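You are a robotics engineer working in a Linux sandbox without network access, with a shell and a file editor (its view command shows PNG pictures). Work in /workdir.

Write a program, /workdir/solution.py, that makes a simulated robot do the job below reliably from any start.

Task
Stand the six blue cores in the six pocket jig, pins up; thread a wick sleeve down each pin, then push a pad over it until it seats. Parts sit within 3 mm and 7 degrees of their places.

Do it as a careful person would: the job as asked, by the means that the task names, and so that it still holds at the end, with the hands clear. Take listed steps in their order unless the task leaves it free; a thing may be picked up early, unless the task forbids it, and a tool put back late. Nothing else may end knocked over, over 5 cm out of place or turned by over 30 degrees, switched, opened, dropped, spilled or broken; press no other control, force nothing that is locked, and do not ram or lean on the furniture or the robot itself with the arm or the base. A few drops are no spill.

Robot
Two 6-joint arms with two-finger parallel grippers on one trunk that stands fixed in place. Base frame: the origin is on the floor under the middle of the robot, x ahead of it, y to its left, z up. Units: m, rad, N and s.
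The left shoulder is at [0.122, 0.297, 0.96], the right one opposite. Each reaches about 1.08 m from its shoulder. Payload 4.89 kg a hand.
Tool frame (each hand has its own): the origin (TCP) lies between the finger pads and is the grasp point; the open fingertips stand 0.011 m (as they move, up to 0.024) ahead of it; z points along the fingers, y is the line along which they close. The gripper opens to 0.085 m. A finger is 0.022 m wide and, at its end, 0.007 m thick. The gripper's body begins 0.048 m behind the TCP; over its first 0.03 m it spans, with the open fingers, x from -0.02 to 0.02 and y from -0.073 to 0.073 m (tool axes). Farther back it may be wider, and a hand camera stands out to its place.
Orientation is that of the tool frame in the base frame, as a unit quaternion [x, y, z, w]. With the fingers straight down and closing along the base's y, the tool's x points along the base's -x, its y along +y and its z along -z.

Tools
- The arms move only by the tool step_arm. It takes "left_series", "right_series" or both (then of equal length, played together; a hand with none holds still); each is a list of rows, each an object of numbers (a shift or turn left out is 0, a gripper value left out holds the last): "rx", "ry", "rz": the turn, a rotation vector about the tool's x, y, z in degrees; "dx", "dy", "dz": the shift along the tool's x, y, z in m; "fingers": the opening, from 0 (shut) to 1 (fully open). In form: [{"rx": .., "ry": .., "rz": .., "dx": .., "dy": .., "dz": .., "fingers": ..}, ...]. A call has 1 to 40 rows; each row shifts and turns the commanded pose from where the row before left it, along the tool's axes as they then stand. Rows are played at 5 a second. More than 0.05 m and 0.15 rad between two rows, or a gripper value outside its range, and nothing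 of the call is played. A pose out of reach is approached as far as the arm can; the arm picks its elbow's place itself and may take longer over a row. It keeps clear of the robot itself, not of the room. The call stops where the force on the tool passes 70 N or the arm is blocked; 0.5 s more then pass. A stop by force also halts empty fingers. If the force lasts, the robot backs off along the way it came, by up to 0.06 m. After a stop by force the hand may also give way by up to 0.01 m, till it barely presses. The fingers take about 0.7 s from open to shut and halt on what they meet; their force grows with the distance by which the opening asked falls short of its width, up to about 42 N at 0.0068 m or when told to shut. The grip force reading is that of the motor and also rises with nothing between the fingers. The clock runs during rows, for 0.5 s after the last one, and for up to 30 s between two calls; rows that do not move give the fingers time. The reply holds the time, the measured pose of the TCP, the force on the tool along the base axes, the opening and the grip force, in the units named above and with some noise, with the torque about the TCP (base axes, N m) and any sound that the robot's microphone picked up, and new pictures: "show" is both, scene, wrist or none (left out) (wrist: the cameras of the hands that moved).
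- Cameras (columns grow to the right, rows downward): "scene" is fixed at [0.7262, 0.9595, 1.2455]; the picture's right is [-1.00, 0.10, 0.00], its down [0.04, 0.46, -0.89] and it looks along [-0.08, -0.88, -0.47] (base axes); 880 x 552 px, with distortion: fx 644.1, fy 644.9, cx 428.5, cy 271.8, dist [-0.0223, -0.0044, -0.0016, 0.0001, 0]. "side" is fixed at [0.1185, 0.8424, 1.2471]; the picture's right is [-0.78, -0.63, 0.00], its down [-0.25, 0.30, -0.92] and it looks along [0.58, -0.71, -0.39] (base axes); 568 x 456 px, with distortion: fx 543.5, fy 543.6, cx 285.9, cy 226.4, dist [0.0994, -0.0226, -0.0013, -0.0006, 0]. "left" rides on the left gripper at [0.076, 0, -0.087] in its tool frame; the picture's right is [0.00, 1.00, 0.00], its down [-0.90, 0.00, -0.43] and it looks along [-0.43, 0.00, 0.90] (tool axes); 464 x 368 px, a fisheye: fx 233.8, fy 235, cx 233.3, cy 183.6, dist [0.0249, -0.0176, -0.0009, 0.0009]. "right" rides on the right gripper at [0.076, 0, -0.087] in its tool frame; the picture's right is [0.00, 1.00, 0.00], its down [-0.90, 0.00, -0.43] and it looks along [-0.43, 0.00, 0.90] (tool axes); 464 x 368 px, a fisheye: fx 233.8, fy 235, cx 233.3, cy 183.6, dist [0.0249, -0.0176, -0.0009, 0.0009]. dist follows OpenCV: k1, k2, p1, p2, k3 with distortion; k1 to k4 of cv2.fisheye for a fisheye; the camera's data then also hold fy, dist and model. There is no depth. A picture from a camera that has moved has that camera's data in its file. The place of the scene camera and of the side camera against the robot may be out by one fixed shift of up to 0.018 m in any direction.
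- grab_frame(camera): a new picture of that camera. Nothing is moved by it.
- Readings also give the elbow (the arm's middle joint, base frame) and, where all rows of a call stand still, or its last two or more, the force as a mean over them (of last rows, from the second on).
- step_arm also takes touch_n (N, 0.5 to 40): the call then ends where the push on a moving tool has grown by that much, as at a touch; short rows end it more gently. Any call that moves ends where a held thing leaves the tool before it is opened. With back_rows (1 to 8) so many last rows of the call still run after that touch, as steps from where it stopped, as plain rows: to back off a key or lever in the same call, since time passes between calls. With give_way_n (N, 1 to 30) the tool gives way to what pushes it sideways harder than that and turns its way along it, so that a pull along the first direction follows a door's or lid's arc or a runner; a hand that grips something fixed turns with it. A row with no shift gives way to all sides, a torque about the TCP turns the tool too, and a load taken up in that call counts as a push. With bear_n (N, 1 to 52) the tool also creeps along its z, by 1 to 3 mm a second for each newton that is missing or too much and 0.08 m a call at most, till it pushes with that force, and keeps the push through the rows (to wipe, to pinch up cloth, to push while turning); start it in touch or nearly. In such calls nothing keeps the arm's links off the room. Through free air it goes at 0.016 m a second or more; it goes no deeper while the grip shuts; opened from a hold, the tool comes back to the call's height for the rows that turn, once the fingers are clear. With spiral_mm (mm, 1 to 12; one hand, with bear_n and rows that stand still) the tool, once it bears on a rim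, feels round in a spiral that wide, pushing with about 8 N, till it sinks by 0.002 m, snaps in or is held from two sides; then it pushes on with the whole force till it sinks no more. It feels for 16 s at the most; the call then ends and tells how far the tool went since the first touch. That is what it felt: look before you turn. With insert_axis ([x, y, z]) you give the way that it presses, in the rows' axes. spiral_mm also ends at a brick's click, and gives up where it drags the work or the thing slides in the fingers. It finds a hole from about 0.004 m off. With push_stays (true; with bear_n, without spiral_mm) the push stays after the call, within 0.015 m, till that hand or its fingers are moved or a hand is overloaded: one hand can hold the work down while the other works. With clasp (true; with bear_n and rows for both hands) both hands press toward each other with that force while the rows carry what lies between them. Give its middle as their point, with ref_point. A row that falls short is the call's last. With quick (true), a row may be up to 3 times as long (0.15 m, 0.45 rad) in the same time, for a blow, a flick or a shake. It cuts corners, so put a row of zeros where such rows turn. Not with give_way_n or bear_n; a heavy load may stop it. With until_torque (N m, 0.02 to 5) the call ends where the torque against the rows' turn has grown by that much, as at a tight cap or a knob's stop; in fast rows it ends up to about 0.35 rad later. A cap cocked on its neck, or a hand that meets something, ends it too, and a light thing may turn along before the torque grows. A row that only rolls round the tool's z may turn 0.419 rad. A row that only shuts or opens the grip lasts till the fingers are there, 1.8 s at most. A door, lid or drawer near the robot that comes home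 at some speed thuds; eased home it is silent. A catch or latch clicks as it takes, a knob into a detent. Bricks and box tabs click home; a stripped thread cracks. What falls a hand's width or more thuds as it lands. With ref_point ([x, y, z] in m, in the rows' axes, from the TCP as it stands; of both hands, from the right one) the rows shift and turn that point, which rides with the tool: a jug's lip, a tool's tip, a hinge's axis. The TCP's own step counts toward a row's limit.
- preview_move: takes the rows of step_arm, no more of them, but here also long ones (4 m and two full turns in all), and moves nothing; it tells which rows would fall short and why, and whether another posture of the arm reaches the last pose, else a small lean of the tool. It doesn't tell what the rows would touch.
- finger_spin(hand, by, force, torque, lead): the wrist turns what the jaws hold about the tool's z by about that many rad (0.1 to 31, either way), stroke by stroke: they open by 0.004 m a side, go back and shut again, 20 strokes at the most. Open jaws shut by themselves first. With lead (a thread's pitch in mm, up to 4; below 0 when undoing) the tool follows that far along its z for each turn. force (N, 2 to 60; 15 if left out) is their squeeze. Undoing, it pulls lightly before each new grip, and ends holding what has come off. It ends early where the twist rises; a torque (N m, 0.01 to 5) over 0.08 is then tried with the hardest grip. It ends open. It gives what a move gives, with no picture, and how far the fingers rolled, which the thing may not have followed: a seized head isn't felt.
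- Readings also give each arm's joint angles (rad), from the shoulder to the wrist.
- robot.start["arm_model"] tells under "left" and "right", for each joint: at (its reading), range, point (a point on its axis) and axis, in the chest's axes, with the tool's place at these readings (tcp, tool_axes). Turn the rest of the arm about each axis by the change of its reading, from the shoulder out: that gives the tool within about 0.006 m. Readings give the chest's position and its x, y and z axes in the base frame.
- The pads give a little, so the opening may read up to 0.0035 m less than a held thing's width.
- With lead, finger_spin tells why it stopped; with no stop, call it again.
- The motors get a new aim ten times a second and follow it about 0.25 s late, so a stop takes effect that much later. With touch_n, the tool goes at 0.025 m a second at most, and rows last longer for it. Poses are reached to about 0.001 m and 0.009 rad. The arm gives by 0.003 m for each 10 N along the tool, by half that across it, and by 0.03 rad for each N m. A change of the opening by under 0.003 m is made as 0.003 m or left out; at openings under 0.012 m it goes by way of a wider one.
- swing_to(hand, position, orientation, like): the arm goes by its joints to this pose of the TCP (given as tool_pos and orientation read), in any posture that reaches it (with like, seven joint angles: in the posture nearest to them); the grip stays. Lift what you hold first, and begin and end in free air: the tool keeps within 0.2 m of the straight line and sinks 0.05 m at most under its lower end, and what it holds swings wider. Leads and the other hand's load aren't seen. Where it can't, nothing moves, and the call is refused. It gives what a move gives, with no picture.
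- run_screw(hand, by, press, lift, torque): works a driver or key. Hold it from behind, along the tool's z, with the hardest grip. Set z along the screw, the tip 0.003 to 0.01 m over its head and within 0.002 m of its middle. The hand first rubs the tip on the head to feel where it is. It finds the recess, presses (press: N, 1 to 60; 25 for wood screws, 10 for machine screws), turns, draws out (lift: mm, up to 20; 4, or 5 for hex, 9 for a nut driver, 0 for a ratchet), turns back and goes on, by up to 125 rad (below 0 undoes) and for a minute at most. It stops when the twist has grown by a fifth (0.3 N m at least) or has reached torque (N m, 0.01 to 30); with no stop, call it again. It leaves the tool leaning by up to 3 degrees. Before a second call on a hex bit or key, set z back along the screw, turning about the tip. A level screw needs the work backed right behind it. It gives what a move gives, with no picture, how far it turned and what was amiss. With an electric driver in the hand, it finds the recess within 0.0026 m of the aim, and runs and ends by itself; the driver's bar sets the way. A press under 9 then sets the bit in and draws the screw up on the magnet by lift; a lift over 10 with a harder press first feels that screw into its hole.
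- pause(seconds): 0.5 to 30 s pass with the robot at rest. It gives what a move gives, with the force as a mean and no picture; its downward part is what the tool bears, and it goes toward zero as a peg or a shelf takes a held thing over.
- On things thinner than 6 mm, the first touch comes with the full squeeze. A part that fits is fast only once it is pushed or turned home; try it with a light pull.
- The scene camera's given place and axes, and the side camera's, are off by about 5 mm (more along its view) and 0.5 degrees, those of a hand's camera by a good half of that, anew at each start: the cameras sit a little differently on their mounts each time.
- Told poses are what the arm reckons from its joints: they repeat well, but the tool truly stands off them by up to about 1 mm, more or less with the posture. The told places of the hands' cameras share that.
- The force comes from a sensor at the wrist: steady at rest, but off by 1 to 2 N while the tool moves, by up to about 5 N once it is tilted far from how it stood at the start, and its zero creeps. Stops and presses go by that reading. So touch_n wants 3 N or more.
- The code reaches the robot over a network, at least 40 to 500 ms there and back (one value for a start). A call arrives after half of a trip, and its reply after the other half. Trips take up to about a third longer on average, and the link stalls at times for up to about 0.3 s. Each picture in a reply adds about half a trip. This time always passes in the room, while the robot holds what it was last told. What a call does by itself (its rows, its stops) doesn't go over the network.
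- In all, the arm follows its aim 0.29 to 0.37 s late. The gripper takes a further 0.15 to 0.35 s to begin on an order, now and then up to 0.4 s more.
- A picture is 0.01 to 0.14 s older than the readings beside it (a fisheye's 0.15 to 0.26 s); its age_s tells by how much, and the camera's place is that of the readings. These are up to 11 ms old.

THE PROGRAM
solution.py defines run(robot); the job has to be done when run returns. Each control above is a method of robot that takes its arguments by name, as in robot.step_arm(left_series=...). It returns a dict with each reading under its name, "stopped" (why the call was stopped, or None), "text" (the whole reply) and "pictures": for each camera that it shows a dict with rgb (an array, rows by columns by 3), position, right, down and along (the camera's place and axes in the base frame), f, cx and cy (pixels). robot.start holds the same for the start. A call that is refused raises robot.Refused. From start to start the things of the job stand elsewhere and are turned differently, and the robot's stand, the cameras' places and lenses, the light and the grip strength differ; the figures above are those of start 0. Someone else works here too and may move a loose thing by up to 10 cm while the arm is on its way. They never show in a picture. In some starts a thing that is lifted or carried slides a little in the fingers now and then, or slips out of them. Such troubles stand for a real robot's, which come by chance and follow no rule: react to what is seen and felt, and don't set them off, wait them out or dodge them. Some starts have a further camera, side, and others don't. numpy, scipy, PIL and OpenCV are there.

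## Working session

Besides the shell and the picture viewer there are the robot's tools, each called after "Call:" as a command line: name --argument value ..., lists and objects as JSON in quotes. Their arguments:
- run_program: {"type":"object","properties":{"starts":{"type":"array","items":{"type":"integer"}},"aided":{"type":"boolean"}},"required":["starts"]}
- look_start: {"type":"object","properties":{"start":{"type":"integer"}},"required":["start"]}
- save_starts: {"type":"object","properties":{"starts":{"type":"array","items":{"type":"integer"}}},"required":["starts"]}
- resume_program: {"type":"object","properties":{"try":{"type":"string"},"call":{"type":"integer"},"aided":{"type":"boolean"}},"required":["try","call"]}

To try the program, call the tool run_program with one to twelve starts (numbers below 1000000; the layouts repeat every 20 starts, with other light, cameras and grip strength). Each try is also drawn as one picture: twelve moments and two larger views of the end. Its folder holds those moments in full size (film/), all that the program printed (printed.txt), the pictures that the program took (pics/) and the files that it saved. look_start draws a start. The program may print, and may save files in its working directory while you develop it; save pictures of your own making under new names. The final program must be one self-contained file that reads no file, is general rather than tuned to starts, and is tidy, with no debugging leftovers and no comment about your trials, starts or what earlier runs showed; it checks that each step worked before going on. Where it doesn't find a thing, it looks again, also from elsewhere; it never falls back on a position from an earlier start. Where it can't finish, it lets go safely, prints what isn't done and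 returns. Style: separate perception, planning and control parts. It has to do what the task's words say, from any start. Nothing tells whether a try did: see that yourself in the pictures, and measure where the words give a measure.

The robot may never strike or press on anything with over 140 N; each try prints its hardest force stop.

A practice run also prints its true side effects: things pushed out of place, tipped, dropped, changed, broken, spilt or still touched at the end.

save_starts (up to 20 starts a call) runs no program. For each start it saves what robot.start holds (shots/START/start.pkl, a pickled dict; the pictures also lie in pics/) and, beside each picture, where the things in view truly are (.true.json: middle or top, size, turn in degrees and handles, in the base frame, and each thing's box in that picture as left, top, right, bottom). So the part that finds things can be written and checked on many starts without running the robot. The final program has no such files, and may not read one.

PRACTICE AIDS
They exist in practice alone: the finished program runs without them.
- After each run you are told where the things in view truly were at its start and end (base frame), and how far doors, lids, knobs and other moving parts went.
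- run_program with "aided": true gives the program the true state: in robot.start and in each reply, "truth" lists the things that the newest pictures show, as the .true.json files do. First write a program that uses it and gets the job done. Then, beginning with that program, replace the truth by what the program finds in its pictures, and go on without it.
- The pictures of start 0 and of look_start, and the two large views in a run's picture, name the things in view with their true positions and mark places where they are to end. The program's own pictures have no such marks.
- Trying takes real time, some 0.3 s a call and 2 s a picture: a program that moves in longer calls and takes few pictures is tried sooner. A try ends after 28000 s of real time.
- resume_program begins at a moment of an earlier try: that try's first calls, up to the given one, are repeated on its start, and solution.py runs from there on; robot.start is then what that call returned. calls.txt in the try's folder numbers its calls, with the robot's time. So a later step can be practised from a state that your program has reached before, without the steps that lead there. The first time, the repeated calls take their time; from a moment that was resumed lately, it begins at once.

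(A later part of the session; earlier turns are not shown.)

```bash
cd /workdir; sed -n 1120,1620p solution.py
```

```text
class World:
    """What is known of the bench: the jig, the holders, the loose parts and what stands in the pockets."""

    def __init__(self):
        self.jig = None
        self.loose, self.holders = [], {}
        self.stacks = [[] for _ in range(POCKETS)]

    @property
    def bench(self):
        """The jig's frame, down on the bench."""
        return shifted(self.jig, -POCKET_HEIGHT * Z)

    def pocket(self, index):
        return self.jig @ make_pose(pocket_offsets()[index] * X)

    def placed(self, kind, index):
        return Part(kind, shifted(self.pocket(index), kind.seat * Z))

    def parts(self, kind):
        """The loose parts of one kind, the nearest to the jig first, so that none is carried over the others."""
        parts = (part for part in self.loose if part.kind is kind)
        return sorted(parts, key=lambda part: np.linalg.norm(part.middle - self.jig[:3, 3]))

    def wanted(self, kind):
        """How many parts of this kind are not in place yet."""
        return sum(len(stack) <= LAYERS.index(kind) for stack in self.stacks)

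    def waiting(self, kind):
        """The pockets in which a part of this kind comes next."""
        return [index for index, stack in enumerate(self.stacks) if len(stack) == LAYERS.index(kind)]

    def furniture(self):
        return [(self.bench, (xs[0], ys[0], -0.1), (xs[1], ys[1], top)) for xs, ys, top in FURNITURE.values()]

    def seated(self):
        return [box for stack in self.stacks for part in stack for box in part.boxes]

    def fixtures(self):
        xs, ys = BENCH_TOP
        boxes = [(self.bench, (xs[0], ys[0], -0.1), (xs[1], ys[1], 0)), *self.furniture()]
        for part in [Part(POCKET, self.pocket(index)) for index in range(POCKETS)] + list(self.holders.values()):
            boxes += part.boxes
        return boxes

    def obstacles(self, without=(), filled=False):
        """All that the arms keep off but for some parts; 'filled' foresees a jig with everything in it."""
        stacks = [[self.placed(kind, index) for kind in LAYERS] for index in range(POCKETS)] if filled else self.stacks
        parts = [part for part in itertools.chain(self.loose, *stacks) if part not in without]
        return Obstacles([(np.eye(4), *TRUNK), *self.fixtures(), *(box for part in parts for box in part.boxes)])

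    def transit_obstacles(self):
        """What the arms keep off on their ways: all that is known, and the layer in which unseen parts may lie."""
        if self.jig is None:
            return Obstacles([(np.eye(4), *TRUNK), (np.eye(4), *UNSEEN_BENCH)])
        xs, ys = BENCH_TOP
        boxes = [(self.bench, (xs[0], ys[0], -0.1), (xs[1], ys[1], LOOSE_LAYER)), *self.fixtures(), *self.seated()]
        return Obstacles([(np.eye(4), *TRUNK), *boxes, *(box for part in self.loose for box in part.boxes)])

    def floor_under(self, point):
        """Height of what a thing lying there rests on."""
        tops = [self.bench[2, 3]]
        for frame, low, high in self.fixtures():
            local = apply(inverse(frame), point)[:2]
            if (local > low[:2]).all() and (local < high[:2]).all():
                tops.append(frame[2, 3] + high[2])
        return max(tops)


HOVER, RETREAT = 40 * MM, 45 * MM
RELEASE_OPENING = {CORE: 35 * MM, SLEEVE: 16 * MM, PAD: 35 * MM}
ENTRY_HEIGHT = {CORE: 14 * MM, SLEEVE: 74 * MM, PAD: 72 * MM}      # of a part's foot over the rim, before it goes down
SKEWS = np.radians(sorted(itertools.product((0, 10, -10), [0], (0, 10, -10, 20, -20)), key=np.linalg.norm))


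@dataclass
class Grasp:
    """A way to take a loose part: with which hand, where the tool stands in the part's frame, how wide it opens.

    In a tight place the tool may come askew, by a turn about its own axes; the closing jaws then square the part.
    """
    hand: str
    part: Part
    tool: np.ndarray
    width: float
    opening: float
    skew: tuple = (0.0, 0.0, 0.0)

    @property
    def pose(self):
        pivot = apply(inverse(self.tool), self.part.kind.length / 2 * Z)
        return self.part.pose @ self.tool @ make_pose(pivot, turn(self.skew)) @ make_pose(-pivot)


@dataclass
class Transfer:
    """A grasp, the part's pose in the hand, and where it is let go: in a pocket, or on the bench if that is None."""
    grasp: Grasp
    held: np.ndarray
    goal: np.ndarray
    pocket: int = None


def slanted_tool(degrees, camera_high, width, height, depth=None):
    """The tool in a part's frame: it comes from the +y side, at that angle to the part's axis.

    The fingertips stand at that height (mm) on the axis, or with their corners that deep beyond it.
    Once the part stands, the camera is over the tool's axis or under it.
    """
    sine, cosine = np.sin(np.radians(degrees)), np.cos(np.radians(degrees))
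    tips = np.array([0, 0 if depth is None else 11 * abs(cosine) - depth, height]) * MM
    along = -cosine * Z - sine * Y
    across = (sine * Z - cosine * Y) * (1 if camera_high else -1)
    return make_pose(tips - fingertip(width) * along, np.column_stack([across, np.cross(along, across), along]))


def body_grip(part, degrees, camera_high):
    """A slanted tool that holds the part low, yet clear of what it lies on and of a core's flange."""
    sine, cosine = np.sin(np.radians(degrees)), np.cos(np.radians(degrees))
    if part.kind is CORE:
        height, depth = min(20, 36 - 11.55 * cosine / sine - 11 * sine), 5.5
    elif part.kind is PAD:
        height, depth = 15 - 9 * cosine, None if part.upright else 7.0
    else:
        height, depth = (11 + 8 * sine, None) if part.upright else (11 - 5 * cosine, 2.0)
    return slanted_tool(degrees, camera_high, part.kind.width, height, depth)


def upward_roll(pose):
    """The turn about a lying part's axis that would point its +y up."""
    return signed_angle(pose[:3, 1], Z, pose[:3, 2])


def grip_frames(part):
    """Frames, in the part's own, that serve as well: +y up if it lies, +z up if it stands."""
    ends = [np.eye(4)]
    if part.kind is not CORE:
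        ends.append(make_pose(part.kind.length * Z, turn(Y * np.pi)))
    if part.kind is SLEEVE:
        first = signed_angle(part.pose[:3, 1], -X if part.upright else Z, part.pose[:3, 2])
        rolls = np.radians((0, 20, -20, 45, -45, 90, -90) if part.upright else [0])
        frames = [make_pose(0, turn(Z * (first + roll))) @ end for roll in rolls for end in ends]
    else:
        frames = [side @ end for side in (np.eye(4), HALF_TURN) for end in ends]
    return [frame for frame in frames if (part.pose @ frame)[2, 2 if part.upright else 1] > 0]


def seating_grips(part, like_sample=False):
    """Grips from which a part can be put in its place, the best first: the frame gripped, and the tool in it.

    A pocket takes a core either way round; 'like_sample' asks for the way in which the sample stands.
    """
    leans = (45, 50, 40, 55, 35)
    if part.upright and part.kind is not CORE:
        leans = (0, 10, 20) if part.kind is SLEEVE else (30, 40, 20, 10)
    cameras = (False,) if part.upright and part.kind is SLEEVE else (False, True)
    frames = [frame for frame in grip_frames(part) if frame[0, 0] > 0 or not like_sample]
    for lean, camera_high, frame in itertools.product(leans, cameras, frames):
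        yield frame, body_grip(part, lean, camera_high)


def shifting_grips(part):
    """Grips that only serve to lay a part elsewhere, the steepest first: the tool in its frame, and the width."""
    crosswise = make_pose(PAD.length / 2 * Z, turn(Y * np.pi / 2)) @ make_pose(-PAD.length / 2 * Z)
    ways = [(np.eye(4), part.kind.width)]
    if part.kind is PAD and not part.upright:
        ways.append((crosswise, PAD.length))
    leans = (90, 80, 100, 70, 110, 60, 120, 50, 130, 42, 138)
    if part.upright:
        leans = (35, 45) if part.kind is CORE else (0, 15, 30)
    rises, asides = {CORE: ((0, 2), [0]), SLEEVE: ([0], [0]), PAD: ((0, 2.5, 5), (0, 5, -5))}[part.kind]
    frame, (up, along) = grip_frames(part)[0], (Z, 0 * Y) if part.upright else (Y, Z)
    for rise, aside, lean, (way, width), camera_high in itertools.product(rises, asides, leans, ways, (False, True)):
        yield frame @ way @ shifted(body_grip(part, lean, camera_high), (rise * up + aside * along) * MM), width
    if part.kind is CORE and not part.upright:      # the pin gives a hold however the core is rolled or hemmed in
        swings, heights, leans = (0, 20, -20), (59, 70), (90, 75, 105, 60, 120)
        for swing, height, lean, camera_high in itertools.product(swings, heights, leans, (False, True)):
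            roll = make_pose(0, turn(Z * (upward_roll(part.pose) + np.radians(swing))))
            yield roll @ slanted_tool(lean, camera_high, PIN_WIDTH, height, 5), PIN_WIDTH


def layings(part, spot, upright):
    """Ways to set a part down on a spot, each as it is let go and as it then settles.

    One that lies rolled over need only be turned back half way: it then falls flat by itself.
    """
    kind, frame = part.kind, grip_frames(part)[0]
    pitch, roll = (0, 0) if upright else (FLAT_ATTITUDES[kind][0][0], -upward_roll(part.pose @ frame))
    for yaw, left in itertools.product((-90, -60, -120, -30, -150, 90, 60, 120, 30, 150, 0, 180),
                                       (0, 0.55 * roll) if abs(roll) > 0.3 else [0]):
        flat = turn(Z * np.radians(yaw)) @ turn(X * np.radians(pitch))
        yield [Part(kind, resting_pose(kind, rotation, kind.length / 2 * Z, spot, spot[2]) @ inverse(frame))
               for rotation in (flat @ turn(Z * left), flat)]


def release_height(kind, tool):
    """Height of a part's foot over the pocket's rim at which a tool, standing so in its frame, lets go."""
    if kind is not CORE:
        return kind.seat + 3.2 * MM
    lowest_corner = apply(tool, fingertip(kind.width) * Z)[2] - FINGER_WIDTH / 2 * abs(tool[2, 0])
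    return -min(7 * MM, lowest_corner - 2.5 * MM)


class Planner:
    """Chooses hands, grips and poses that the arms can reach without touching anything."""

    # The gap at each open finger and the least room round the hand, from ample to tight.
    MARGINS = np.array([(5, 1.8), (3.5, 1.2), (2.5, 0.4)]) * MM

    def __init__(self, world, kinematics):
        self.world, self.kinematics = world, kinematics
        self.failed, self.blocked, self.bodies = [], [], {}

    def body(self, hand, opening):
        key = hand, round(opening / MM)
        if key not in self.bodies:
            self.bodies[key] = Body(self.kinematics[hand], opening)
        return self.bodies[key]

    def hands_for(self, point):
        """The hands, that on the point's side first."""
        return HANDS if point[1] > 0.02 else HANDS[::-1]

    def has_failed(self, pose):
        gaps = (pose_gap(pose, other) for other in self.failed)
        return any(distance < 8 * MM and angle < 0.06 for distance, angle in gaps)

    def can_grasp(self, grasp, obstacles, room):
        poses = [shifted(grasp.pose, height * Z) for height in (0, HOVER, 0.3 * HOVER)]
        return self.body(grasp.hand, grasp.opening).passes(poses, obstacles, room) and not self.has_failed(grasp.pose)

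    def seat_for(self, hand, kind, tool, pockets, obstacles):
        """A pocket and the pose in it for a frame held with the tool standing so in it; None if there is none."""
        body, height = self.body(hand, RELEASE_OPENING[kind]), release_height(kind, tool)
        yaws = (0, 20, -20, 45, -45) if kind is SLEEVE else (0,)
        for yaw, index in itertools.product(yaws, pockets):
            goal = self.world.pocket(index) @ make_pose(height * Z, turn(Z * np.radians(yaw)))
            pose = goal @ tool
            poses = [pose, shifted(pose, (ENTRY_HEIGHT[kind] - height) * Z), shifted(pose, -RETREAT * pose[:3, 2])]
            if body.passes(poses, obstacles, 0.5 * MM) and not self.has_failed(pose):
                return index, goal
        return None

    def seating(self, part, pockets, obstacles, like_sample=False):
        """A transfer that puts the part in its place, in the farthest of the pockets that will do; or None."""
        pockets = sorted(pockets, key=lambda index: -np.linalg.norm(self.world.pocket(index)[:3, 3] - part.middle))
        grips, seats = seating_grips(part, like_sample), {}
        options = list(itertools.product(self.MARGINS, self.hands_for(part.middle), grips))
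        # A pad creeps in its light hold, which only a camera over it sees; the others show best from under the tool.
        options.sort(key=lambda option: (option[-1][1][2, 0] > 0) != (part.kind is PAD))
        for (gap, room), hand, (frame, tool) in options:
            grasp = Grasp(hand, part, frame @ tool, part.kind.width, part.kind.width + 2 * gap)
            key = hand, tool.tobytes()
            if seats.get(key, True) and self.can_grasp(grasp, obstacles, room):
                seats[key] = self.seat_for(hand, part.kind, tool, pockets, obstacles)
                if seats[key]:
                    index, goal = seats[key]
                    side = inverse(frame) if part.kind is CORE else np.eye(4)
                    return Transfer(grasp, inverse(tool) @ side, goal @ side, index)
        return None

    def room_on_bench(self, points, obstacles):
        """How far each point is from the nearest thing that stands on the bench."""
        standing = obstacles.middles[:, 2] + obstacles.halves[:, 2] > self.world.bench[2, 3] + MM
        return obstacles.distances(points, standing).min(axis=0)

    def lies_free(self, part, obstacles):
        outline = np.vstack([box_points(box.low, box.high, 0.008) for box in part.kind.bulk])
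        return self.room_on_bench(apply(part.pose, outline), obstacles).min() > 8 * MM

    def free_spots(self, near, obstacles):
        """Places on the bench before the jig with room all round; first those near by and far from the edge."""
        spots = grid(np.array([-0.05, 0.11, 0]), X, Y, 0.4, 0.06, 0.02).reshape(-1, 3)
        to_edge, spots = BENCH_TOP[1][1] - spots[:, 1], apply(self.world.bench, spots)
        room, chosen = self.room_on_bench(spots + 5 * MM * Z, obstacles), []
        merit = 4 * np.minimum(room, 0.07) + 4 * np.minimum(to_edge, 0.08) - np.linalg.norm(spots - near, axis=1)
        for index in np.argsort(-merit):
            apart = all(np.linalg.norm(spots[index] - spot) > 0.05 for spot in chosen + self.blocked)
            if apart and room[index] > 0.035:
                chosen.append(spots[index])
        return chosen

    def shifting(self, part, pockets, like_sample=False):
        """A transfer that lays the part where, and turned so that, it can be seated in one of the pockets; or None.

        A core that is to face like the sample is stood up, so that a hand can take it from its other side.
        """
        kind, obstacles, others = part.kind, self.world.obstacles(), self.world.obstacles([part])
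        later = self.world.obstacles([part], filled=kind is PAD)
        if like_sample:
            grips = [(frame @ tool, kind.width) for frame, tool in seating_grips(part)]
        else:
            grips = list(shifting_grips(part))
        for skew, (gap, room) in itertools.product(SKEWS if kind is PAD else SKEWS[:1], self.MARGINS):
            spread = 2 * gap + np.tan(np.abs(skew)) @ [FINGER_WIDTH / 2, 0, FINGER_WIDTH]
            grasps = [Grasp(hand, part, tool, width, width + spread, skew)
                      for hand in self.hands_for(part.middle) for tool, width in grips]
            grasps = [grasp for grasp in grasps if self.can_grasp(grasp, obstacles, room)]
            for spot in self.free_spots(part.middle, others) if grasps else ():
                for laid, settled in layings(part, spot, part.upright or like_sample):
                    if not self.lies_free(settled, others):
                        continue
                    grasp = next((grasp for grasp in grasps
                                  if self.can_grasp(replace(grasp, part=laid, skew=SKEWS[0]), others, room)), None)
                    if grasp and self.seating(settled, pockets, later, like_sample):
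                        return Transfer(grasp, inverse(grasp.tool), laid.pose)
        return None

    def next_transfer(self, kind):
        """The next move for parts of this kind: one into its place if any allows it, else one to a better spot."""
        parts, pockets, obstacles = self.world.parts(kind), self.world.waiting(kind), self.world.obstacles()
        for like_sample in (True, False) if kind is CORE else (False,):
            transfers = itertools.chain((self.seating(part, pockets, obstacles, like_sample) for part in parts),
                                        (self.shifting(part, pockets, like_sample) for part in parts))
            transfer = next(filter(None, transfers), None)
            if transfer:
                return transfer
        return None

    def hemmed_in(self, pad):
        """Whether a pad lies so that no hand could take it to its place once the jig is filled."""
        return self.seating(pad, range(POCKETS), self.world.obstacles(self.world.parts(PAD), filled=True)) is None

    def over_pocket(self, index, height, opening, yaw_sets, hands):
        """A hand and its poses for one of the sets of yaws, with the fingertips round a pin at that height."""
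        pocket, obstacles = self.world.pocket(index), self.world.obstacles(sum(self.world.stacks, []))
        facing = pocket[:3, :3] @ turn(-Z * np.pi / 2)
        for tilt, hand, yaws in itertools.product((0, -8, -16), hands, yaw_sets):
            turns = [facing @ turn(Y * np.radians(tilt)) @ tool_pose(0, yaw)[:3, :3] for yaw in yaws]
            poses = [make_pose(apply(pocket, height * Z) - fingertip(opening) * axes[:, 2], axes) for axes in turns]
            ends = [shifted(pose, rise * Z) for pose in poses for rise in (-10 * MM, HOVER)]
            if self.body(hand, opening).passes(ends, obstacles, MM):
                return hand, poses
        return None

    def viewpoints(self, hand, opening, poses):
        """Those of the poses that the hand can take with room to spare."""
        body, obstacles = self.body(hand, opening), self.world.transit_obstacles()
        return (pose for pose in poses if body.clearance(pose, obstacles, 0.012) >= 0.012)


# ======================================================================================
# Control
# ======================================================================================

class Trouble(Exception):
    """A step did not go as planned."""


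class Surprise(Trouble):
    """The bench is not as it was thought to be, at least about this spot."""

    def __init__(self, message, spot=None):
        super().__init__(message)
        self.spot = spot


class NoWay(Trouble):
    """No clear path leads to a pose."""


class Slip(Trouble):
    """The robot stopped because what it held seemed to leave the fingers."""


class Link:
    """The robot and its latest readings."""

    def __init__(self, robot):
        self.robot, self.readings = robot, dict(robot.start)

    def step(self, **arguments):
        try:
            reply = self.robot.step_arm(**arguments)
        except self.robot.Refused as refusal:
            raise Trouble(f"the robot refused a move: {refusal}") from refusal
        self.readings.update(reply)
        return reply


def row_between(before, after):
    step = inverse(before) @ after
    values = np.round([*step[:3, 3], *np.degrees(turn_vector(step[:3, :3]))], 6)
    return dict(zip(("dx", "dy", "dz", "rx", "ry", "rz"), map(float, values)))


class Arm:
    """One arm: its readings, its camera, its motions and the part that it holds."""

    FULL_OPENING = 0.085
    ROWS_A_CALL = 40

    def __init__(self, link, name):
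        self.link, self.name, self.load = link, name, None
        self.kinematics = Kinematics(link.readings, name)
        told = View(link.readings["pictures"][name], Mount(np.eye(4)), self.opening).told
        self.mount = Mount(inverse(self.pose) @ told)

    def reading(self, key):
        return self.link.readings[f"{self.name}_{key}"]

    @property
    def pose(self):
        return make_pose(self.reading("tool_pos"), Rotation.from_quat(self.reading("orientation")).as_matrix())

    @property
    def opening(self):
        return max(0.0, self.reading("width"))

    def play(self, poses, opening=None, still=0, look=False, **options):
        """Run through the poses, one a row, and return why the robot stopped early, if it did.

        The fingers close on the way, but open only on arrival.
        """
        opens_at = None if opening is None else 0 if opening < self.opening else len(poses)
        poses = poses + [poses[-1] if poses else self.pose] * still
        for end in reversed(range(len(poses), 0, -self.ROWS_A_CALL)):
            first = max(0, end - self.ROWS_A_CALL)
            rows = list(map(row_between, [self.pose] + poses[first:end], poses[first:end]))
            if opens_at in range(first, end):
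                rows[opens_at - first]["fingers"] = float(np.clip(opening / self.FULL_OPENING, 0, 1))
            if look and end == len(poses):
                options["show"] = "wrist"
            reply = self.link.step(**{f"{self.name}_series": rows}, **options)
            if reply["stopped"] or "out of reach" in reply["text"]:
                return reply["stopped"] or "out of reach"
        return None

    def follow(self, poses, **options):
        """Run through the poses and make sure that the last one is reached."""
        goal = poses[-1] if poses else self.pose
        for _ in range(2):
            stopped = self.play(poses, **options)
            if stopped and "left the tool" in stopped:
                raise Slip(f"the {self.name} hand lost its hold")
            if stopped:
                raise Surprise(f"the {self.name} arm stopped: {stopped}")
            distance, angle = pose_gap(self.pose, goal)
            if distance < 6 * MM and angle < 0.04:
                return
            poses = straight(self.pose, goal, 0.01)
        raise Trouble(f"the {self.name} arm fell short by {distance / MM:.0f} mm")

    def shift(self, shift, **options):
        self.follow(straight(self.pose, shifted(self.pose, shift), 0.015), **options)

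    def lower(self, goal, force, step=4 * MM):
        """Line up over the goal and come down on it until the tool meets that force; returns the height left."""
        over = shifted(goal, (self.pose - goal)[2, 3] * Z)
        self.play(straight(self.pose, over, step, 0.03) + [over] + straight(over, goal, step), touch_n=force)
        return (self.pose - goal)[2, 3]

    def grip(self, opening):
        """Drive the fingers to an opening and return the one that they reach."""
        for _ in range(2):
            if not self.play([], opening=opening, still=1):
                break
        return self.opening

    def view(self):
        """The picture that came with the latest reply."""
        return View(self.link.readings["pictures"][self.name], self.mount, self.opening)

    def look(self):
        self.play([], still=1, look=True)
        return self.view()


class Mover:
    """Takes either hand to a pose along a clear path, with the other hand out of the way."""

    PARKED = {"left": tool_pose([0.45, 0.62, 1.05]), "right": tool_pose([0.45, -0.62, 1.05])}

    def __init__(self, robot, world):
        link = Link(robot)
        self.arms = {hand: Arm(link, hand) for hand in HANDS}
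        self.world, self.active = world, HANDS[0]

    @property
    def hands(self):
        """Both hands, the one at work first."""
        return sorted(HANDS, key=lambda hand: hand != self.active)

    def path(self, hand, goal, opening=None):
        arm = self.arms[hand]
        opening = arm.opening if opening is None else min(arm.opening, opening)
        body = Body(arm.kinematics, opening, arm.load, reserve=0.3)
        path = plan_path(body, arm.pose, goal, self.world.transit_obstacles())
        if path is None:
            raise NoWay(f"the {hand} arm has no clear way")
        return path

    def park(self, hand):
        if pose_gap(self.arms[hand].pose, self.PARKED[hand])[0] > 0.02:
            self.arms[hand].follow(self.path(hand, self.PARKED[hand]))

    def go(self, hand, goal, opening=None, look=False):
        """Take a hand to a pose; with 'look', return the picture from there."""
        path, arm = self.path(hand, goal, opening), self.arms[hand]
```

```bash
cd /workdir; sed -n 1620,2110p solution.py
```

```text
        path, arm = self.path(hand, goal, opening), self.arms[hand]
        self.park(next(other for other in HANDS if other != hand))
        self.active = hand
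        arm.follow(path, opening=opening, still=2 if look else 1, look=look)
        return arm.view() if look else None


class Scout:
    """Takes the hand cameras to where they see well, and keeps the world up to date from their pictures."""

    # Ways to look, each a list of alternatives: the tool's yaw and tilt in degrees.
    ABOVE, SLANTED = [(0, 10), (0, 0), (0, -10), (0, -20)], [(0, -32)]
    FROM_RIGHT, FROM_LEFT = ([(70 * side, 0), (70 * side, -10), (55 * side, -10), (40 * side, -15)] for side in (1, -1))
    ROUNDS = [[[(yaw, -15), (yaw, 0), (0.7 * yaw, -15), (0.7 * yaw, -30), (0.4 * yaw, -30)] for yaw in yaws]
              for yaws in ((70, 0, -70), (95, 25, -45), (45, -25, -95))]
    # The spots of the bench that each hand looks over, in the jig's frame.
    STATIONS = {"left": ((-0.03, 0.04), (0.15, 0.04), (0.33, 0.04), (0.29, -0.07)),
                "right": ((-0.2, 0.04), (-0.38, 0.04), (-0.54, 0.04))}

    def __init__(self, world, planner, mover):
        self.world, self.planner, self.mover = world, planner, mover
        self.surveys = self.misses = 0

    def look_at(self, point, distances, angles, lead, hands=None):
        """A picture of the point from the first of these viewpoints that a hand can get to, or None."""
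        for hand in hands or self.mover.hands:
            arm = self.mover.arms[hand]
            poses = look_poses(arm.mount, point, distances, angles, lead)
            for pose in itertools.islice(self.planner.viewpoints(hand, arm.opening, poses), 3):
                with suppress(NoWay):
                    return self.mover.go(hand, pose, look=True)
        return None

    def look_round(self, point, distances, hands=None):
        """Pictures of a point from three sides, and from others after a miss."""
        views = (self.look_at(point, distances, angles, 0.2, hands) for angles in self.ROUNDS[self.misses % 3])
        return [view for view in views if view]

    def scan(self, hand, angles):
        """Pictures of one hand's side of the bench."""
        spots = (apply(self.world.bench, [*station, 0]) for station in self.STATIONS[hand])
        views = (self.look_at(spot, (0.27, 0.3, 0.33, 0.36), angles, 0.08, [hand]) for spot in spots)
        return [view for view in views if view]

    def orient(self):
        """Find the jig, calibrate both cameras on it and take stock of the bench."""
        self.world.jig = None
        places = ((0.66, 0.22), (0.66, 0.0), (0.66, 0.4), (0.54, 0.1), (0.78, 0.1))
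        sightings = (find_jig(self.mover.go("left", tool_pose([x, y, 1.02], 0, -20), look=True)) for x, y in places)
        self.world.jig = next((jig for jig in sightings if jig is not None), None)
        if self.world.jig is None:
            raise Trouble("the jig is nowhere to be seen")
        views, jigs = [], []
        for hand, along in (("left", 0.0), ("right", -0.06)):
            middle = apply(self.world.jig, along * X)
            seen = [self.look_at(middle, (0.18, 0.2, 0.23, 0.26, 0.3), angles, 0.08, [hand])
                    for angles in (self.FROM_RIGHT, self.ABOVE, self.SLANTED, self.FROM_LEFT)]
            seen = [view for view in seen if view]
            jigs.append(calibrate(seen, self.world.jig) if len(seen) > 1 else None)
            if jigs[-1] is None:
                raise Trouble(f"the {hand} camera could not make out the jig")
            self.world.jig = jigs[-1]
            views += seen + self.scan(hand, self.ABOVE)
        mean = np.mean(jigs, axis=0)
        self.world.jig = jig_pose(mean[:3, 3], np.arctan2(mean[1, 0], mean[0, 0]))
        self.take_stock(views)

    def survey(self, spot=None):
        """Look over the whole bench again, each time from elsewhere, and closely about a spot."""
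        views, angles = [], (self.ABOVE, self.FROM_RIGHT, self.FROM_LEFT)[self.surveys % 3]
        self.surveys += 1
        if spot is not None:
            views += self.look_round(np.array([*spot[:2], self.world.bench[2, 3]]), (0.2, 0.23, 0.27))
        for hand in self.mover.hands:
            views += self.scan(hand, angles + self.ABOVE)
        self.take_stock(views)

    def take_stock(self, views):
        """Find the holders and the loose parts in these pictures; where too many seem to show, look closer."""
        world, screens = self.world, self.world.furniture() + self.world.seated()
        high, low = (Overhead(views, world.jig, screens, height) for height in (14 * MM, 4 * MM))
        for kind, sign in ((RACK, 1), (TRAY, -1)):
            holder = high.find_holder(views, kind, sign)
            if holder:
                world.holders[kind] = holder
        former, world.loose = world.loose, find_racked(views, world.holders[RACK]) if RACK in world.holders else []
        for kind, overheads in ((CORE, [high]), (PAD, [high]), (SLEEVE, [high, low])):
            lacking = max(0, world.wanted(kind) - len(world.parts(kind)))
            sources = [overhead.spots(*SIGNATURES[kind]) for overhead in overheads]
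            sources.append(former_spots(kind, former, views))
            found = find_loose(kind, sources, views, world.floor_under, world.loose) if lacking else []
            if len(found) > lacking:
                found = list(itertools.islice(filter(self.inspect, found[:lacking + 6]), lacking))
            world.loose += found

    def inspect(self, part, hands=None):
        """Measure a loose part and its neighbours from close by; returns whether it is there."""
        views = self.look_round(part.middle, (0.15, 0.17, 0.2, 0.24), hands or self.planner.hands_for(part.middle))
        neighbours = [other for other in self.world.loose if 0 < np.linalg.norm(other.middle - part.middle) < 0.065]
        for other in [part, *neighbours]:
            near = best_views(views, other.middle)
            if other is part or (len(near) == 3 and not other.inspected):
                pose, support = fit_closely(other, near, self.world.floor_under(other.middle)) if near else (None, 0)
                if support > (CLEAR_FIT if other.kind is PAD else FAINT_FIT):
                    other.pose, other.inspected = pose, True
        self.misses = 0 if part.inspected else self.misses + 1
        return part.inspected

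    def confirm(self, part, view):
        """Whether a picture from over a part shows it where it was; if so, its place is refined."""
        pose, support = recheck(part, view)
        part.inspected = support > FAINT_FIT and np.linalg.norm(Part(part.kind, pose).middle - part.middle) < 3.3 * MM
        if part.inspected:
            part.pose = pose
        return part.inspected

    def pocket_shift(self, view, index):
        """By how much a pocket, or the pin in it, is off its believed place in this very picture."""
        layers, believed = [len(stack) for stack in self.world.stacks], self.world.pocket(index)
        jig, _ = locate_jig(view, self.world.jig, layers)
        pocket = jig @ inverse(self.world.jig) @ believed
        if layers[index]:
            pocket, _ = locate_pin(view, pocket, layers[index])
        return (pocket - believed)[:3, 3]

    def find_seated(self, kind, index):
        """The part of this kind that stands in a pocket, as seen from the front; None if there is none."""
        pocket, views, part = self.world.pocket(index), [], None
        for yaw in (0, 35, -35):
            angles = [(yaw, -48), (yaw, -40), (yaw, -30)]
            view = self.look_at(apply(pocket, 30 * MM * Z), (0.12, 0.15, 0.18), angles, 0.3)
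            if view is None:
                continue
            views.append(view)
            if kind is SLEEVE:
                evidence, even, sure = np.mean([sleeve_share(view, pocket) for view in views]), 0.5, 0.65
                pose = self.world.placed(kind, index).pose
            else:
                (pose, evidence), even, sure = fit_seated(kind, views, pocket), 0.36, 0.4
            part = Part(kind, pose) if evidence > even else None
            if evidence > sure:
                break
        if not views:
            raise Trouble(f"pocket {index + 1} cannot be seen")
        return part

    def pad_yaw(self, index, pad):
        """By how much the pad on a pin is turned against its pocket; None if that cannot be made out."""
        pocket = self.world.pocket(index)
        for yaw in (0, 40):
            angles = [(yaw, -20), (yaw, -10), (yaw, -30)]
            view = self.look_at(apply(pad.pose, PAD.length * Z), (0.14, 0.16, 0.19), angles, 0.25)
            angle = pad_yaw(view, pocket, (pad.pose - pocket)[2, 3]) if view else None
            if angle is not None:
                return angle
        return None


class Handler:
    """Takes parts, carries them and puts them down or in place, and checks each of these steps."""

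    NUDGES = np.array([(0, 0, 0), (0, 0, 0), (0, 1.5, 0), (0, -1.5, 0), (1.5, 0, 0), (-1.5, 0, 0)]) * MM
    ENTERED = {CORE: -2 * MM, SLEEVE: 52 * MM, PAD: 56.5 * MM}      # a foot below this height has found its way in
    THREADED = 54 * MM
    PAST_FLANGE = 40 * MM      # an opening at which the fingers rise clear of a standing core
    FELT = 0.35        # N of grip force

    def __init__(self, world, planner, mover, scout):
        self.world, self.planner, self.mover, self.scout = world, planner, mover, scout

    def transfer(self, transfer):
        """Carry out a transfer. If that fails with the part in the hand, the part is laid down again."""
        grasp, arm = transfer.grasp, self.mover.arms[transfer.grasp.hand]
        kind = grasp.part.kind
        try:
            self.take(arm, transfer)
            if transfer.pocket is None:
                self.lay(arm, transfer.goal, grasp.opening)
            else:
                self.seat(arm, transfer)
        except Trouble:
            if arm.load:
                self.planner.failed.append(grasp.pose)
                self.put_back(arm, transfer)
            raise
        if transfer.pocket is not None:
            self.settle(kind, transfer.pocket)

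    def take(self, arm, transfer):
        """Make sure that the part is still there, grip it and lift it."""
        grasp, part = transfer.grasp, transfer.grasp.part
        view = self.mover.go(arm.name, shifted(grasp.pose, HOVER * Z), grasp.opening, look=True)
        if not self.scout.confirm(part, view):
            self.planner.failed.append(grasp.pose)
            raise Trouble(f"a {part.kind.name} seems to have moved")
        left = arm.lower(grasp.pose, 6, 3 * MM)
        if left > 3 * MM or not self.close_on(arm, grasp, 3.5 * MM if transfer.pocket is None else 2 * MM):
            self.planner.failed.append(grasp.pose)
            part.inspected = False
            arm.grip(grasp.opening)
            arm.shift((HOVER - left) * Z)
            raise Trouble(f"the fingers did not get a good hold of a {part.kind.name}")
        self.world.loose.remove(part)
        off_aim = (grasp.pose - arm.pose)[:3, 3] @ arm.pose[:3, :3]
        arm.load = Part(part.kind, shifted(transfer.held, off_aim * (X + Z)))
        over = shifted(arm.pose, HOVER * Z)
        if arm.play(straight(arm.pose, over, 0.012)):
            self.check_hold(arm)
            arm.follow(straight(arm.pose, over, 0.012))
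        if part.kind is PAD:
            self.check_hold(arm)

    def close_on(self, arm, grasp, squeeze):
        """Shut the fingers on a part. A pad is squeezed by no more than that, so that its bore stays round."""
        if grasp.part.kind is not PAD:
            return abs(arm.grip(0.0) - grasp.width + 0.4 * MM) < 1.4 * MM
        asked = aim = grasp.width - squeeze
        highest = 3 * MM if any(grasp.skew) else 1.2 * MM
        for _ in range(3):
            miss = arm.grip(asked) - aim
            if -1.7 * MM < miss < highest:
                return True
            asked -= 0.7 * miss
            arm.grip(grasp.opening)
        return False

    def check_hold(self, arm, view=None):
        """Measure how the part sits in the fingers and return whether it showed well; raises if it is gone."""
        load = arm.load
        if arm.opening > PIN_WIDTH / 3:
            pose, support = measure_held(view or arm.look(), load)
            if support > FAINT_FIT:
                load.pose = pose
            if support > CLEAR_FIT or load.kind is not PAD or self.feels_pad(arm):
                return support > FAINT_FIT
        arm.load = None
        raise Surprise(f"a {load.kind.name} has slipped out of the {arm.name} hand", arm.pose[:3, 3])

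    def feels_pad(self, arm):
        """Whether a pad bears on the fingers, at least once they have closed a little more."""
        if arm.reading("gripper_force") < self.FELT:
            arm.grip(PAD.width - 6 * MM)
        return arm.reading("gripper_force") > self.FELT

    def carry(self, arm, pose):
        """Bring the held part to a pose and return a picture from there, in which its hold has been checked."""
        for _ in range(4):
            try:
                view = self.mover.go(arm.name, pose @ inverse(arm.load.pose), look=True)
            except Slip:
                self.check_hold(arm)
            else:
                self.check_hold(arm, view)
                return view
        raise Trouble(f"the {arm.load.kind.name} does not stay still in the fingers")

    def lay(self, arm, goal, opening):
        """Set the held part down on the bench."""
        self.carry(arm, shifted(goal, HOVER * Z))
        left = arm.lower(goal @ inverse(arm.load.pose), 4, 3 * MM)
        if left > 8 * MM:
            self.planner.blocked.append(Part(arm.load.kind, goal).middle)
            raise Surprise(f"the {arm.load.kind.name} met something on its way down", self.planner.blocked[-1])
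        self.let_go(arm, opening)

    def let_go(self, arm, opening):
        part = Part(arm.load.kind, arm.pose @ arm.load.pose)
        self.world.loose.append(part)
        arm.grip(max(opening, self.PAST_FLANGE) if part.kind is CORE and part.upright else opening)
        arm.load = None
        arm.shift(HOVER * Z)

    def put_back(self, arm, transfer):
        """Lay the held part where it came from, or else on a free spot, or else on what is under it."""
        grasp = transfer.grasp
        origin = grasp.part.pose @ grasp.tool @ transfer.held
        spots = self.planner.free_spots(grasp.part.middle, self.world.obstacles())[:2]
        floor = np.array([*grasp.part.middle[:2], self.world.floor_under(grasp.part.middle)])
        for goal in [origin] + [shifted(origin, spot - floor) for spot in spots]:
            try:
                return self.lay(arm, goal, grasp.opening)
            except Trouble:
                if not arm.load:
                    raise
        arm.lower(shifted(arm.pose, (self.world.bench - arm.pose)[2, 3] * Z), 4)
        self.let_go(arm, grasp.opening)

    def seat(self, arm, transfer):
        """Put the held part in its pocket or over its pin, and draw the hand back.

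        A part that slips out right over its place may well have fallen into it, so that counts as letting go.
        """
        kind, index = arm.load.kind, transfer.pocket
        try:
            self.guide_in(arm, transfer)
        except Surprise:
            if arm.load or pose_gap(arm.pose @ transfer.held, transfer.goal)[0] > 0.06:
                raise
        arm.grip(RELEASE_OPENING[kind])
        arm.load = None
        self.world.stacks[index].append(self.world.placed(kind, index))
        arm.shift(-RETREAT * arm.pose[:3, 2])

    def guide_in(self, arm, transfer):
        """Line the held part up by sight and lower it; where it meets an edge, lift it and try a little aside."""
        kind, index = arm.load.kind, transfer.pocket
        pocket = self.world.pocket(index)
        entry = shifted(transfer.goal, (ENTRY_HEIGHT[kind] - (transfer.goal - pocket)[2, 3]) * Z)
        for nudge in self.NUDGES:
            view = self.carry(arm, entry)
            shift = self.scout.pocket_shift(view.behind(arm.load), index) + pocket[:3, :3] @ nudge
            if self.insert(arm, shifted(transfer.goal, shift), pocket[2, 3] + shift[2]):
                return
        raise Trouble(f"a {kind.name} did not go into pocket {index + 1}")

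    def insert(self, arm, goal, rim):
        """Lower the held part towards its goal; returns whether it has found its way in."""
        load = arm.load
        if load.kind is PAD:
            arm.lower(shifted(goal, (rim + self.THREADED - goal[2, 3]) * Z) @ inverse(load.pose), 3, 3 * MM)
            if not self.check_hold(arm) or (arm.pose @ load.pose)[2, 3] - rim > self.ENTERED[PAD]:
                return False
        arm.lower(goal @ inverse(load.pose), 8 if load.kind is CORE else 3, 3 * MM)
        return (arm.pose @ load.pose)[2, 3] - rim < self.ENTERED[load.kind]

    def settle(self, kind, index, pressed=False):
        """Make sure that the top part of a pocket sits in its place; square it and push it home as needed."""
        stack, seat, squared = self.world.stacks[index], self.world.placed(kind, index), pressed
        for _ in range(5):
            if kind is PAD:
                stack[-1] = Part(kind, shifted(seat.pose, PAD.length * Z))
            part = self.scout.find_seated(kind, index)
            if part is None:
                stack.pop()
                raise Surprise(f"the {kind.name} is missing from pocket {index + 1}", seat.middle)
            height = (part.pose - seat.pose)[2, 3]
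            stack[-1] = Part(kind, shifted(seat.pose, height * Z))
            yaw = self.scout.pad_yaw(index, part) if kind is PAD else 0.0
            if yaw is None or abs(yaw) > np.radians(6.5 if squared else 3) or (kind is PAD and height > 6 * MM):
                self.square(index, height, yaw)
                pressed, squared = False, True
            elif (height < 1.8 * MM and (pressed or kind is not PAD)) or self.press(kind, index):
                stack[-1] = replace(seat, inspected=True)
                return
        raise Trouble(f"the {kind.name} in pocket {index + 1} does not sit right")

    def square(self, index, height, yaw):
        """Take a pad on its pin lightly by its flats, turn it square and bring it down to its seat."""
        opening = 36 * MM if yaw is None or height > 6 * MM else 26 * MM
        yaw_sets = [(side + np.degrees(yaw or 0.0), side) for side in (90, -90)]
        tips = PAD.seat + height + PAD.length - 12 * MM
        way = self.planner.over_pocket(index, tips, opening, yaw_sets, self.mover.hands)
        if way is None:
            raise Trouble(f"no hand reaches the pad in pocket {index + 1}")
        hand, (turned, square) = way
        arm, lean = self.mover.arms[hand], np.arccos(-square[2, 2])
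        self.mover.go(hand, shifted(turned, HOVER * Z), opening)
        left = arm.lower(turned, 4)
        if left < 6 * MM:
            arm.grip(16.5 * MM * np.cos(lean) + 12 * MM * np.sin(lean))
            arm.play(straight(arm.pose, square, 0.01, 0.08))
            if height > 6 * MM:
                arm.lower(shifted(square, (3 * MM - height) * Z), 4, 2 * MM)
            arm.grip(26 * MM)
        arm.follow(straight(arm.pose, shifted(arm.pose, ((turned - arm.pose)[2, 3] + HOVER) * Z), 0.015))

    def press(self, kind, index):
        """Push a core or pad home with a fingertip on either side of the pin; returns whether it reached its seat."""
        opening, top = 8 * MM, kind.seat + (PAD.length if kind is PAD else FLANGE.high[2])
        way = self.planner.over_pocket(index, top, opening, [(0,), (180,)], self.mover.hands)
        if way is None:
            raise Trouble(f"no hand reaches pocket {index + 1}")
        hand, (home,) = way
        arm, pin_top = self.mover.arms[hand], CORE.seat + CORE.length
        home = shifted(home, FINGER_WIDTH / 2.6 * abs(home[2, 0]) * Z)
        over = shifted(home, (pin_top - top + 15 * MM) * Z)
        self.mover.go(hand, over, opening)
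        arm.lower(shifted(home, 5 * MM * Z), 5)
        arm.lower(shifted(home, -18 * MM * Z), 16 if kind is PAD else 8, MM)
        left = (arm.pose - home)[2, 3]
        arm.follow(straight(arm.pose, over, 0.012))
        return abs(left) < 2.5 * MM


# ======================================================================================
# The job
# ======================================================================================

class Job:
    """Cores, then sleeves, then pads; a step that fails is followed by a fresh look and another try."""

    PATIENCE = 18      # steps in a row that may pass without another part in place

    def __init__(self, robot):
        self.world = World()
        self.mover = Mover(robot, self.world)
        self.planner = Planner(self.world, {hand: arm.kinematics for hand, arm in self.mover.arms.items()})
        self.scout = Scout(self.world, self.planner, self.mover)
        self.handler = Handler(self.world, self.planner, self.mover, self.scout)
        self.surprise = None

    def attempt(self, step, *arguments):
        """Run a step and return whether it worked."""
        try:
            step(*arguments)
        except Trouble as trouble:
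            print(f"Setback: {trouble}.")
            if isinstance(trouble, Surprise):
                self.surprise = trouble
            return False
        return True

    def catch_up(self):
        """Look the bench over again if a step has met with a surprise."""
        surprise, self.surprise = self.surprise, None
        if surprise:
            self.scout.survey(surprise.spot)

    def inspect(self, part, hand=None):
        hands = sorted(self.planner.hands_for(part.middle), key=lambda other: other != hand)
        if not self.scout.inspect(part, hands):
            raise Surprise(f"a {part.kind.name} is not where it was seen", part.middle)

    def free_pads(self):
        """Lay pads that the filled jig would hem in on open bench, while it is still empty."""
        self.catch_up()
        for pad in filter(self.planner.hemmed_in, self.world.parts(PAD)):
            if not pad.inspected:
                self.inspect(pad)
            transfer = self.planner.hemmed_in(pad) and self.planner.shifting(pad, range(POCKETS))
            if transfer:
                self.handler.transfer(transfer)

    def advance(self, kind):
        """Take the next step towards another part of this kind in its place."""
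        self.catch_up()
        transfer = self.planner.next_transfer(kind)
        doubtful = [part for part in self.world.parts(kind) if not part.inspected]
        if transfer and transfer.grasp.part.inspected:
            self.handler.transfer(transfer)
        elif transfer:
            self.inspect(transfer.grasp.part, transfer.grasp.hand)
        elif doubtful:
            self.inspect(doubtful[0])
        else:
            self.planner.failed.clear()
            raise Surprise(f"no {kind.name} is within reach")

    def fill(self, kind):
        idle = 0
        while self.world.waiting(kind) and idle < self.PATIENCE:
            wanted = self.world.wanted(kind)
            self.attempt(self.advance, kind)
            idle = 0 if self.world.wanted(kind) < wanted else idle + 1

    def review(self):
        """Look at every finished pocket once more, and put right what is not."""
        for index, stack in enumerate(self.world.stacks):
            if len(stack) == len(LAYERS):
                self.attempt(self.handler.settle, PAD, index, stack[-1].inspected)

    def undone(self):
        """What is not done, in words."""
        for number, stack in enumerate(self.world.stacks, 1):
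            lacking = [kind.name for kind in LAYERS[len(stack):]]
            if lacking:
                yield f"pocket {number} has no {', no '.join(lacking)}"
            elif not stack[-1].inspected:
                yield f"the pad in pocket {number} is not seated"

    def run(self):
        if any(self.attempt(self.scout.orient) for _ in range(3)):
            any(self.attempt(self.free_pads) for _ in range(4))
            for _ in range(2):
                for kind in LAYERS:
                    self.fill(kind)
                self.review()
                if not any(self.undone()):
                    break
        for hand in self.mover.hands:
            self.attempt(self.mover.park, hand)
        undone = "; ".join(self.undone())
        print(f"Not done: {undone}." if undone else "All six cores stand in the jig, each with its sleeve and pad.")


def run(robot):
    Job(robot).run()
```

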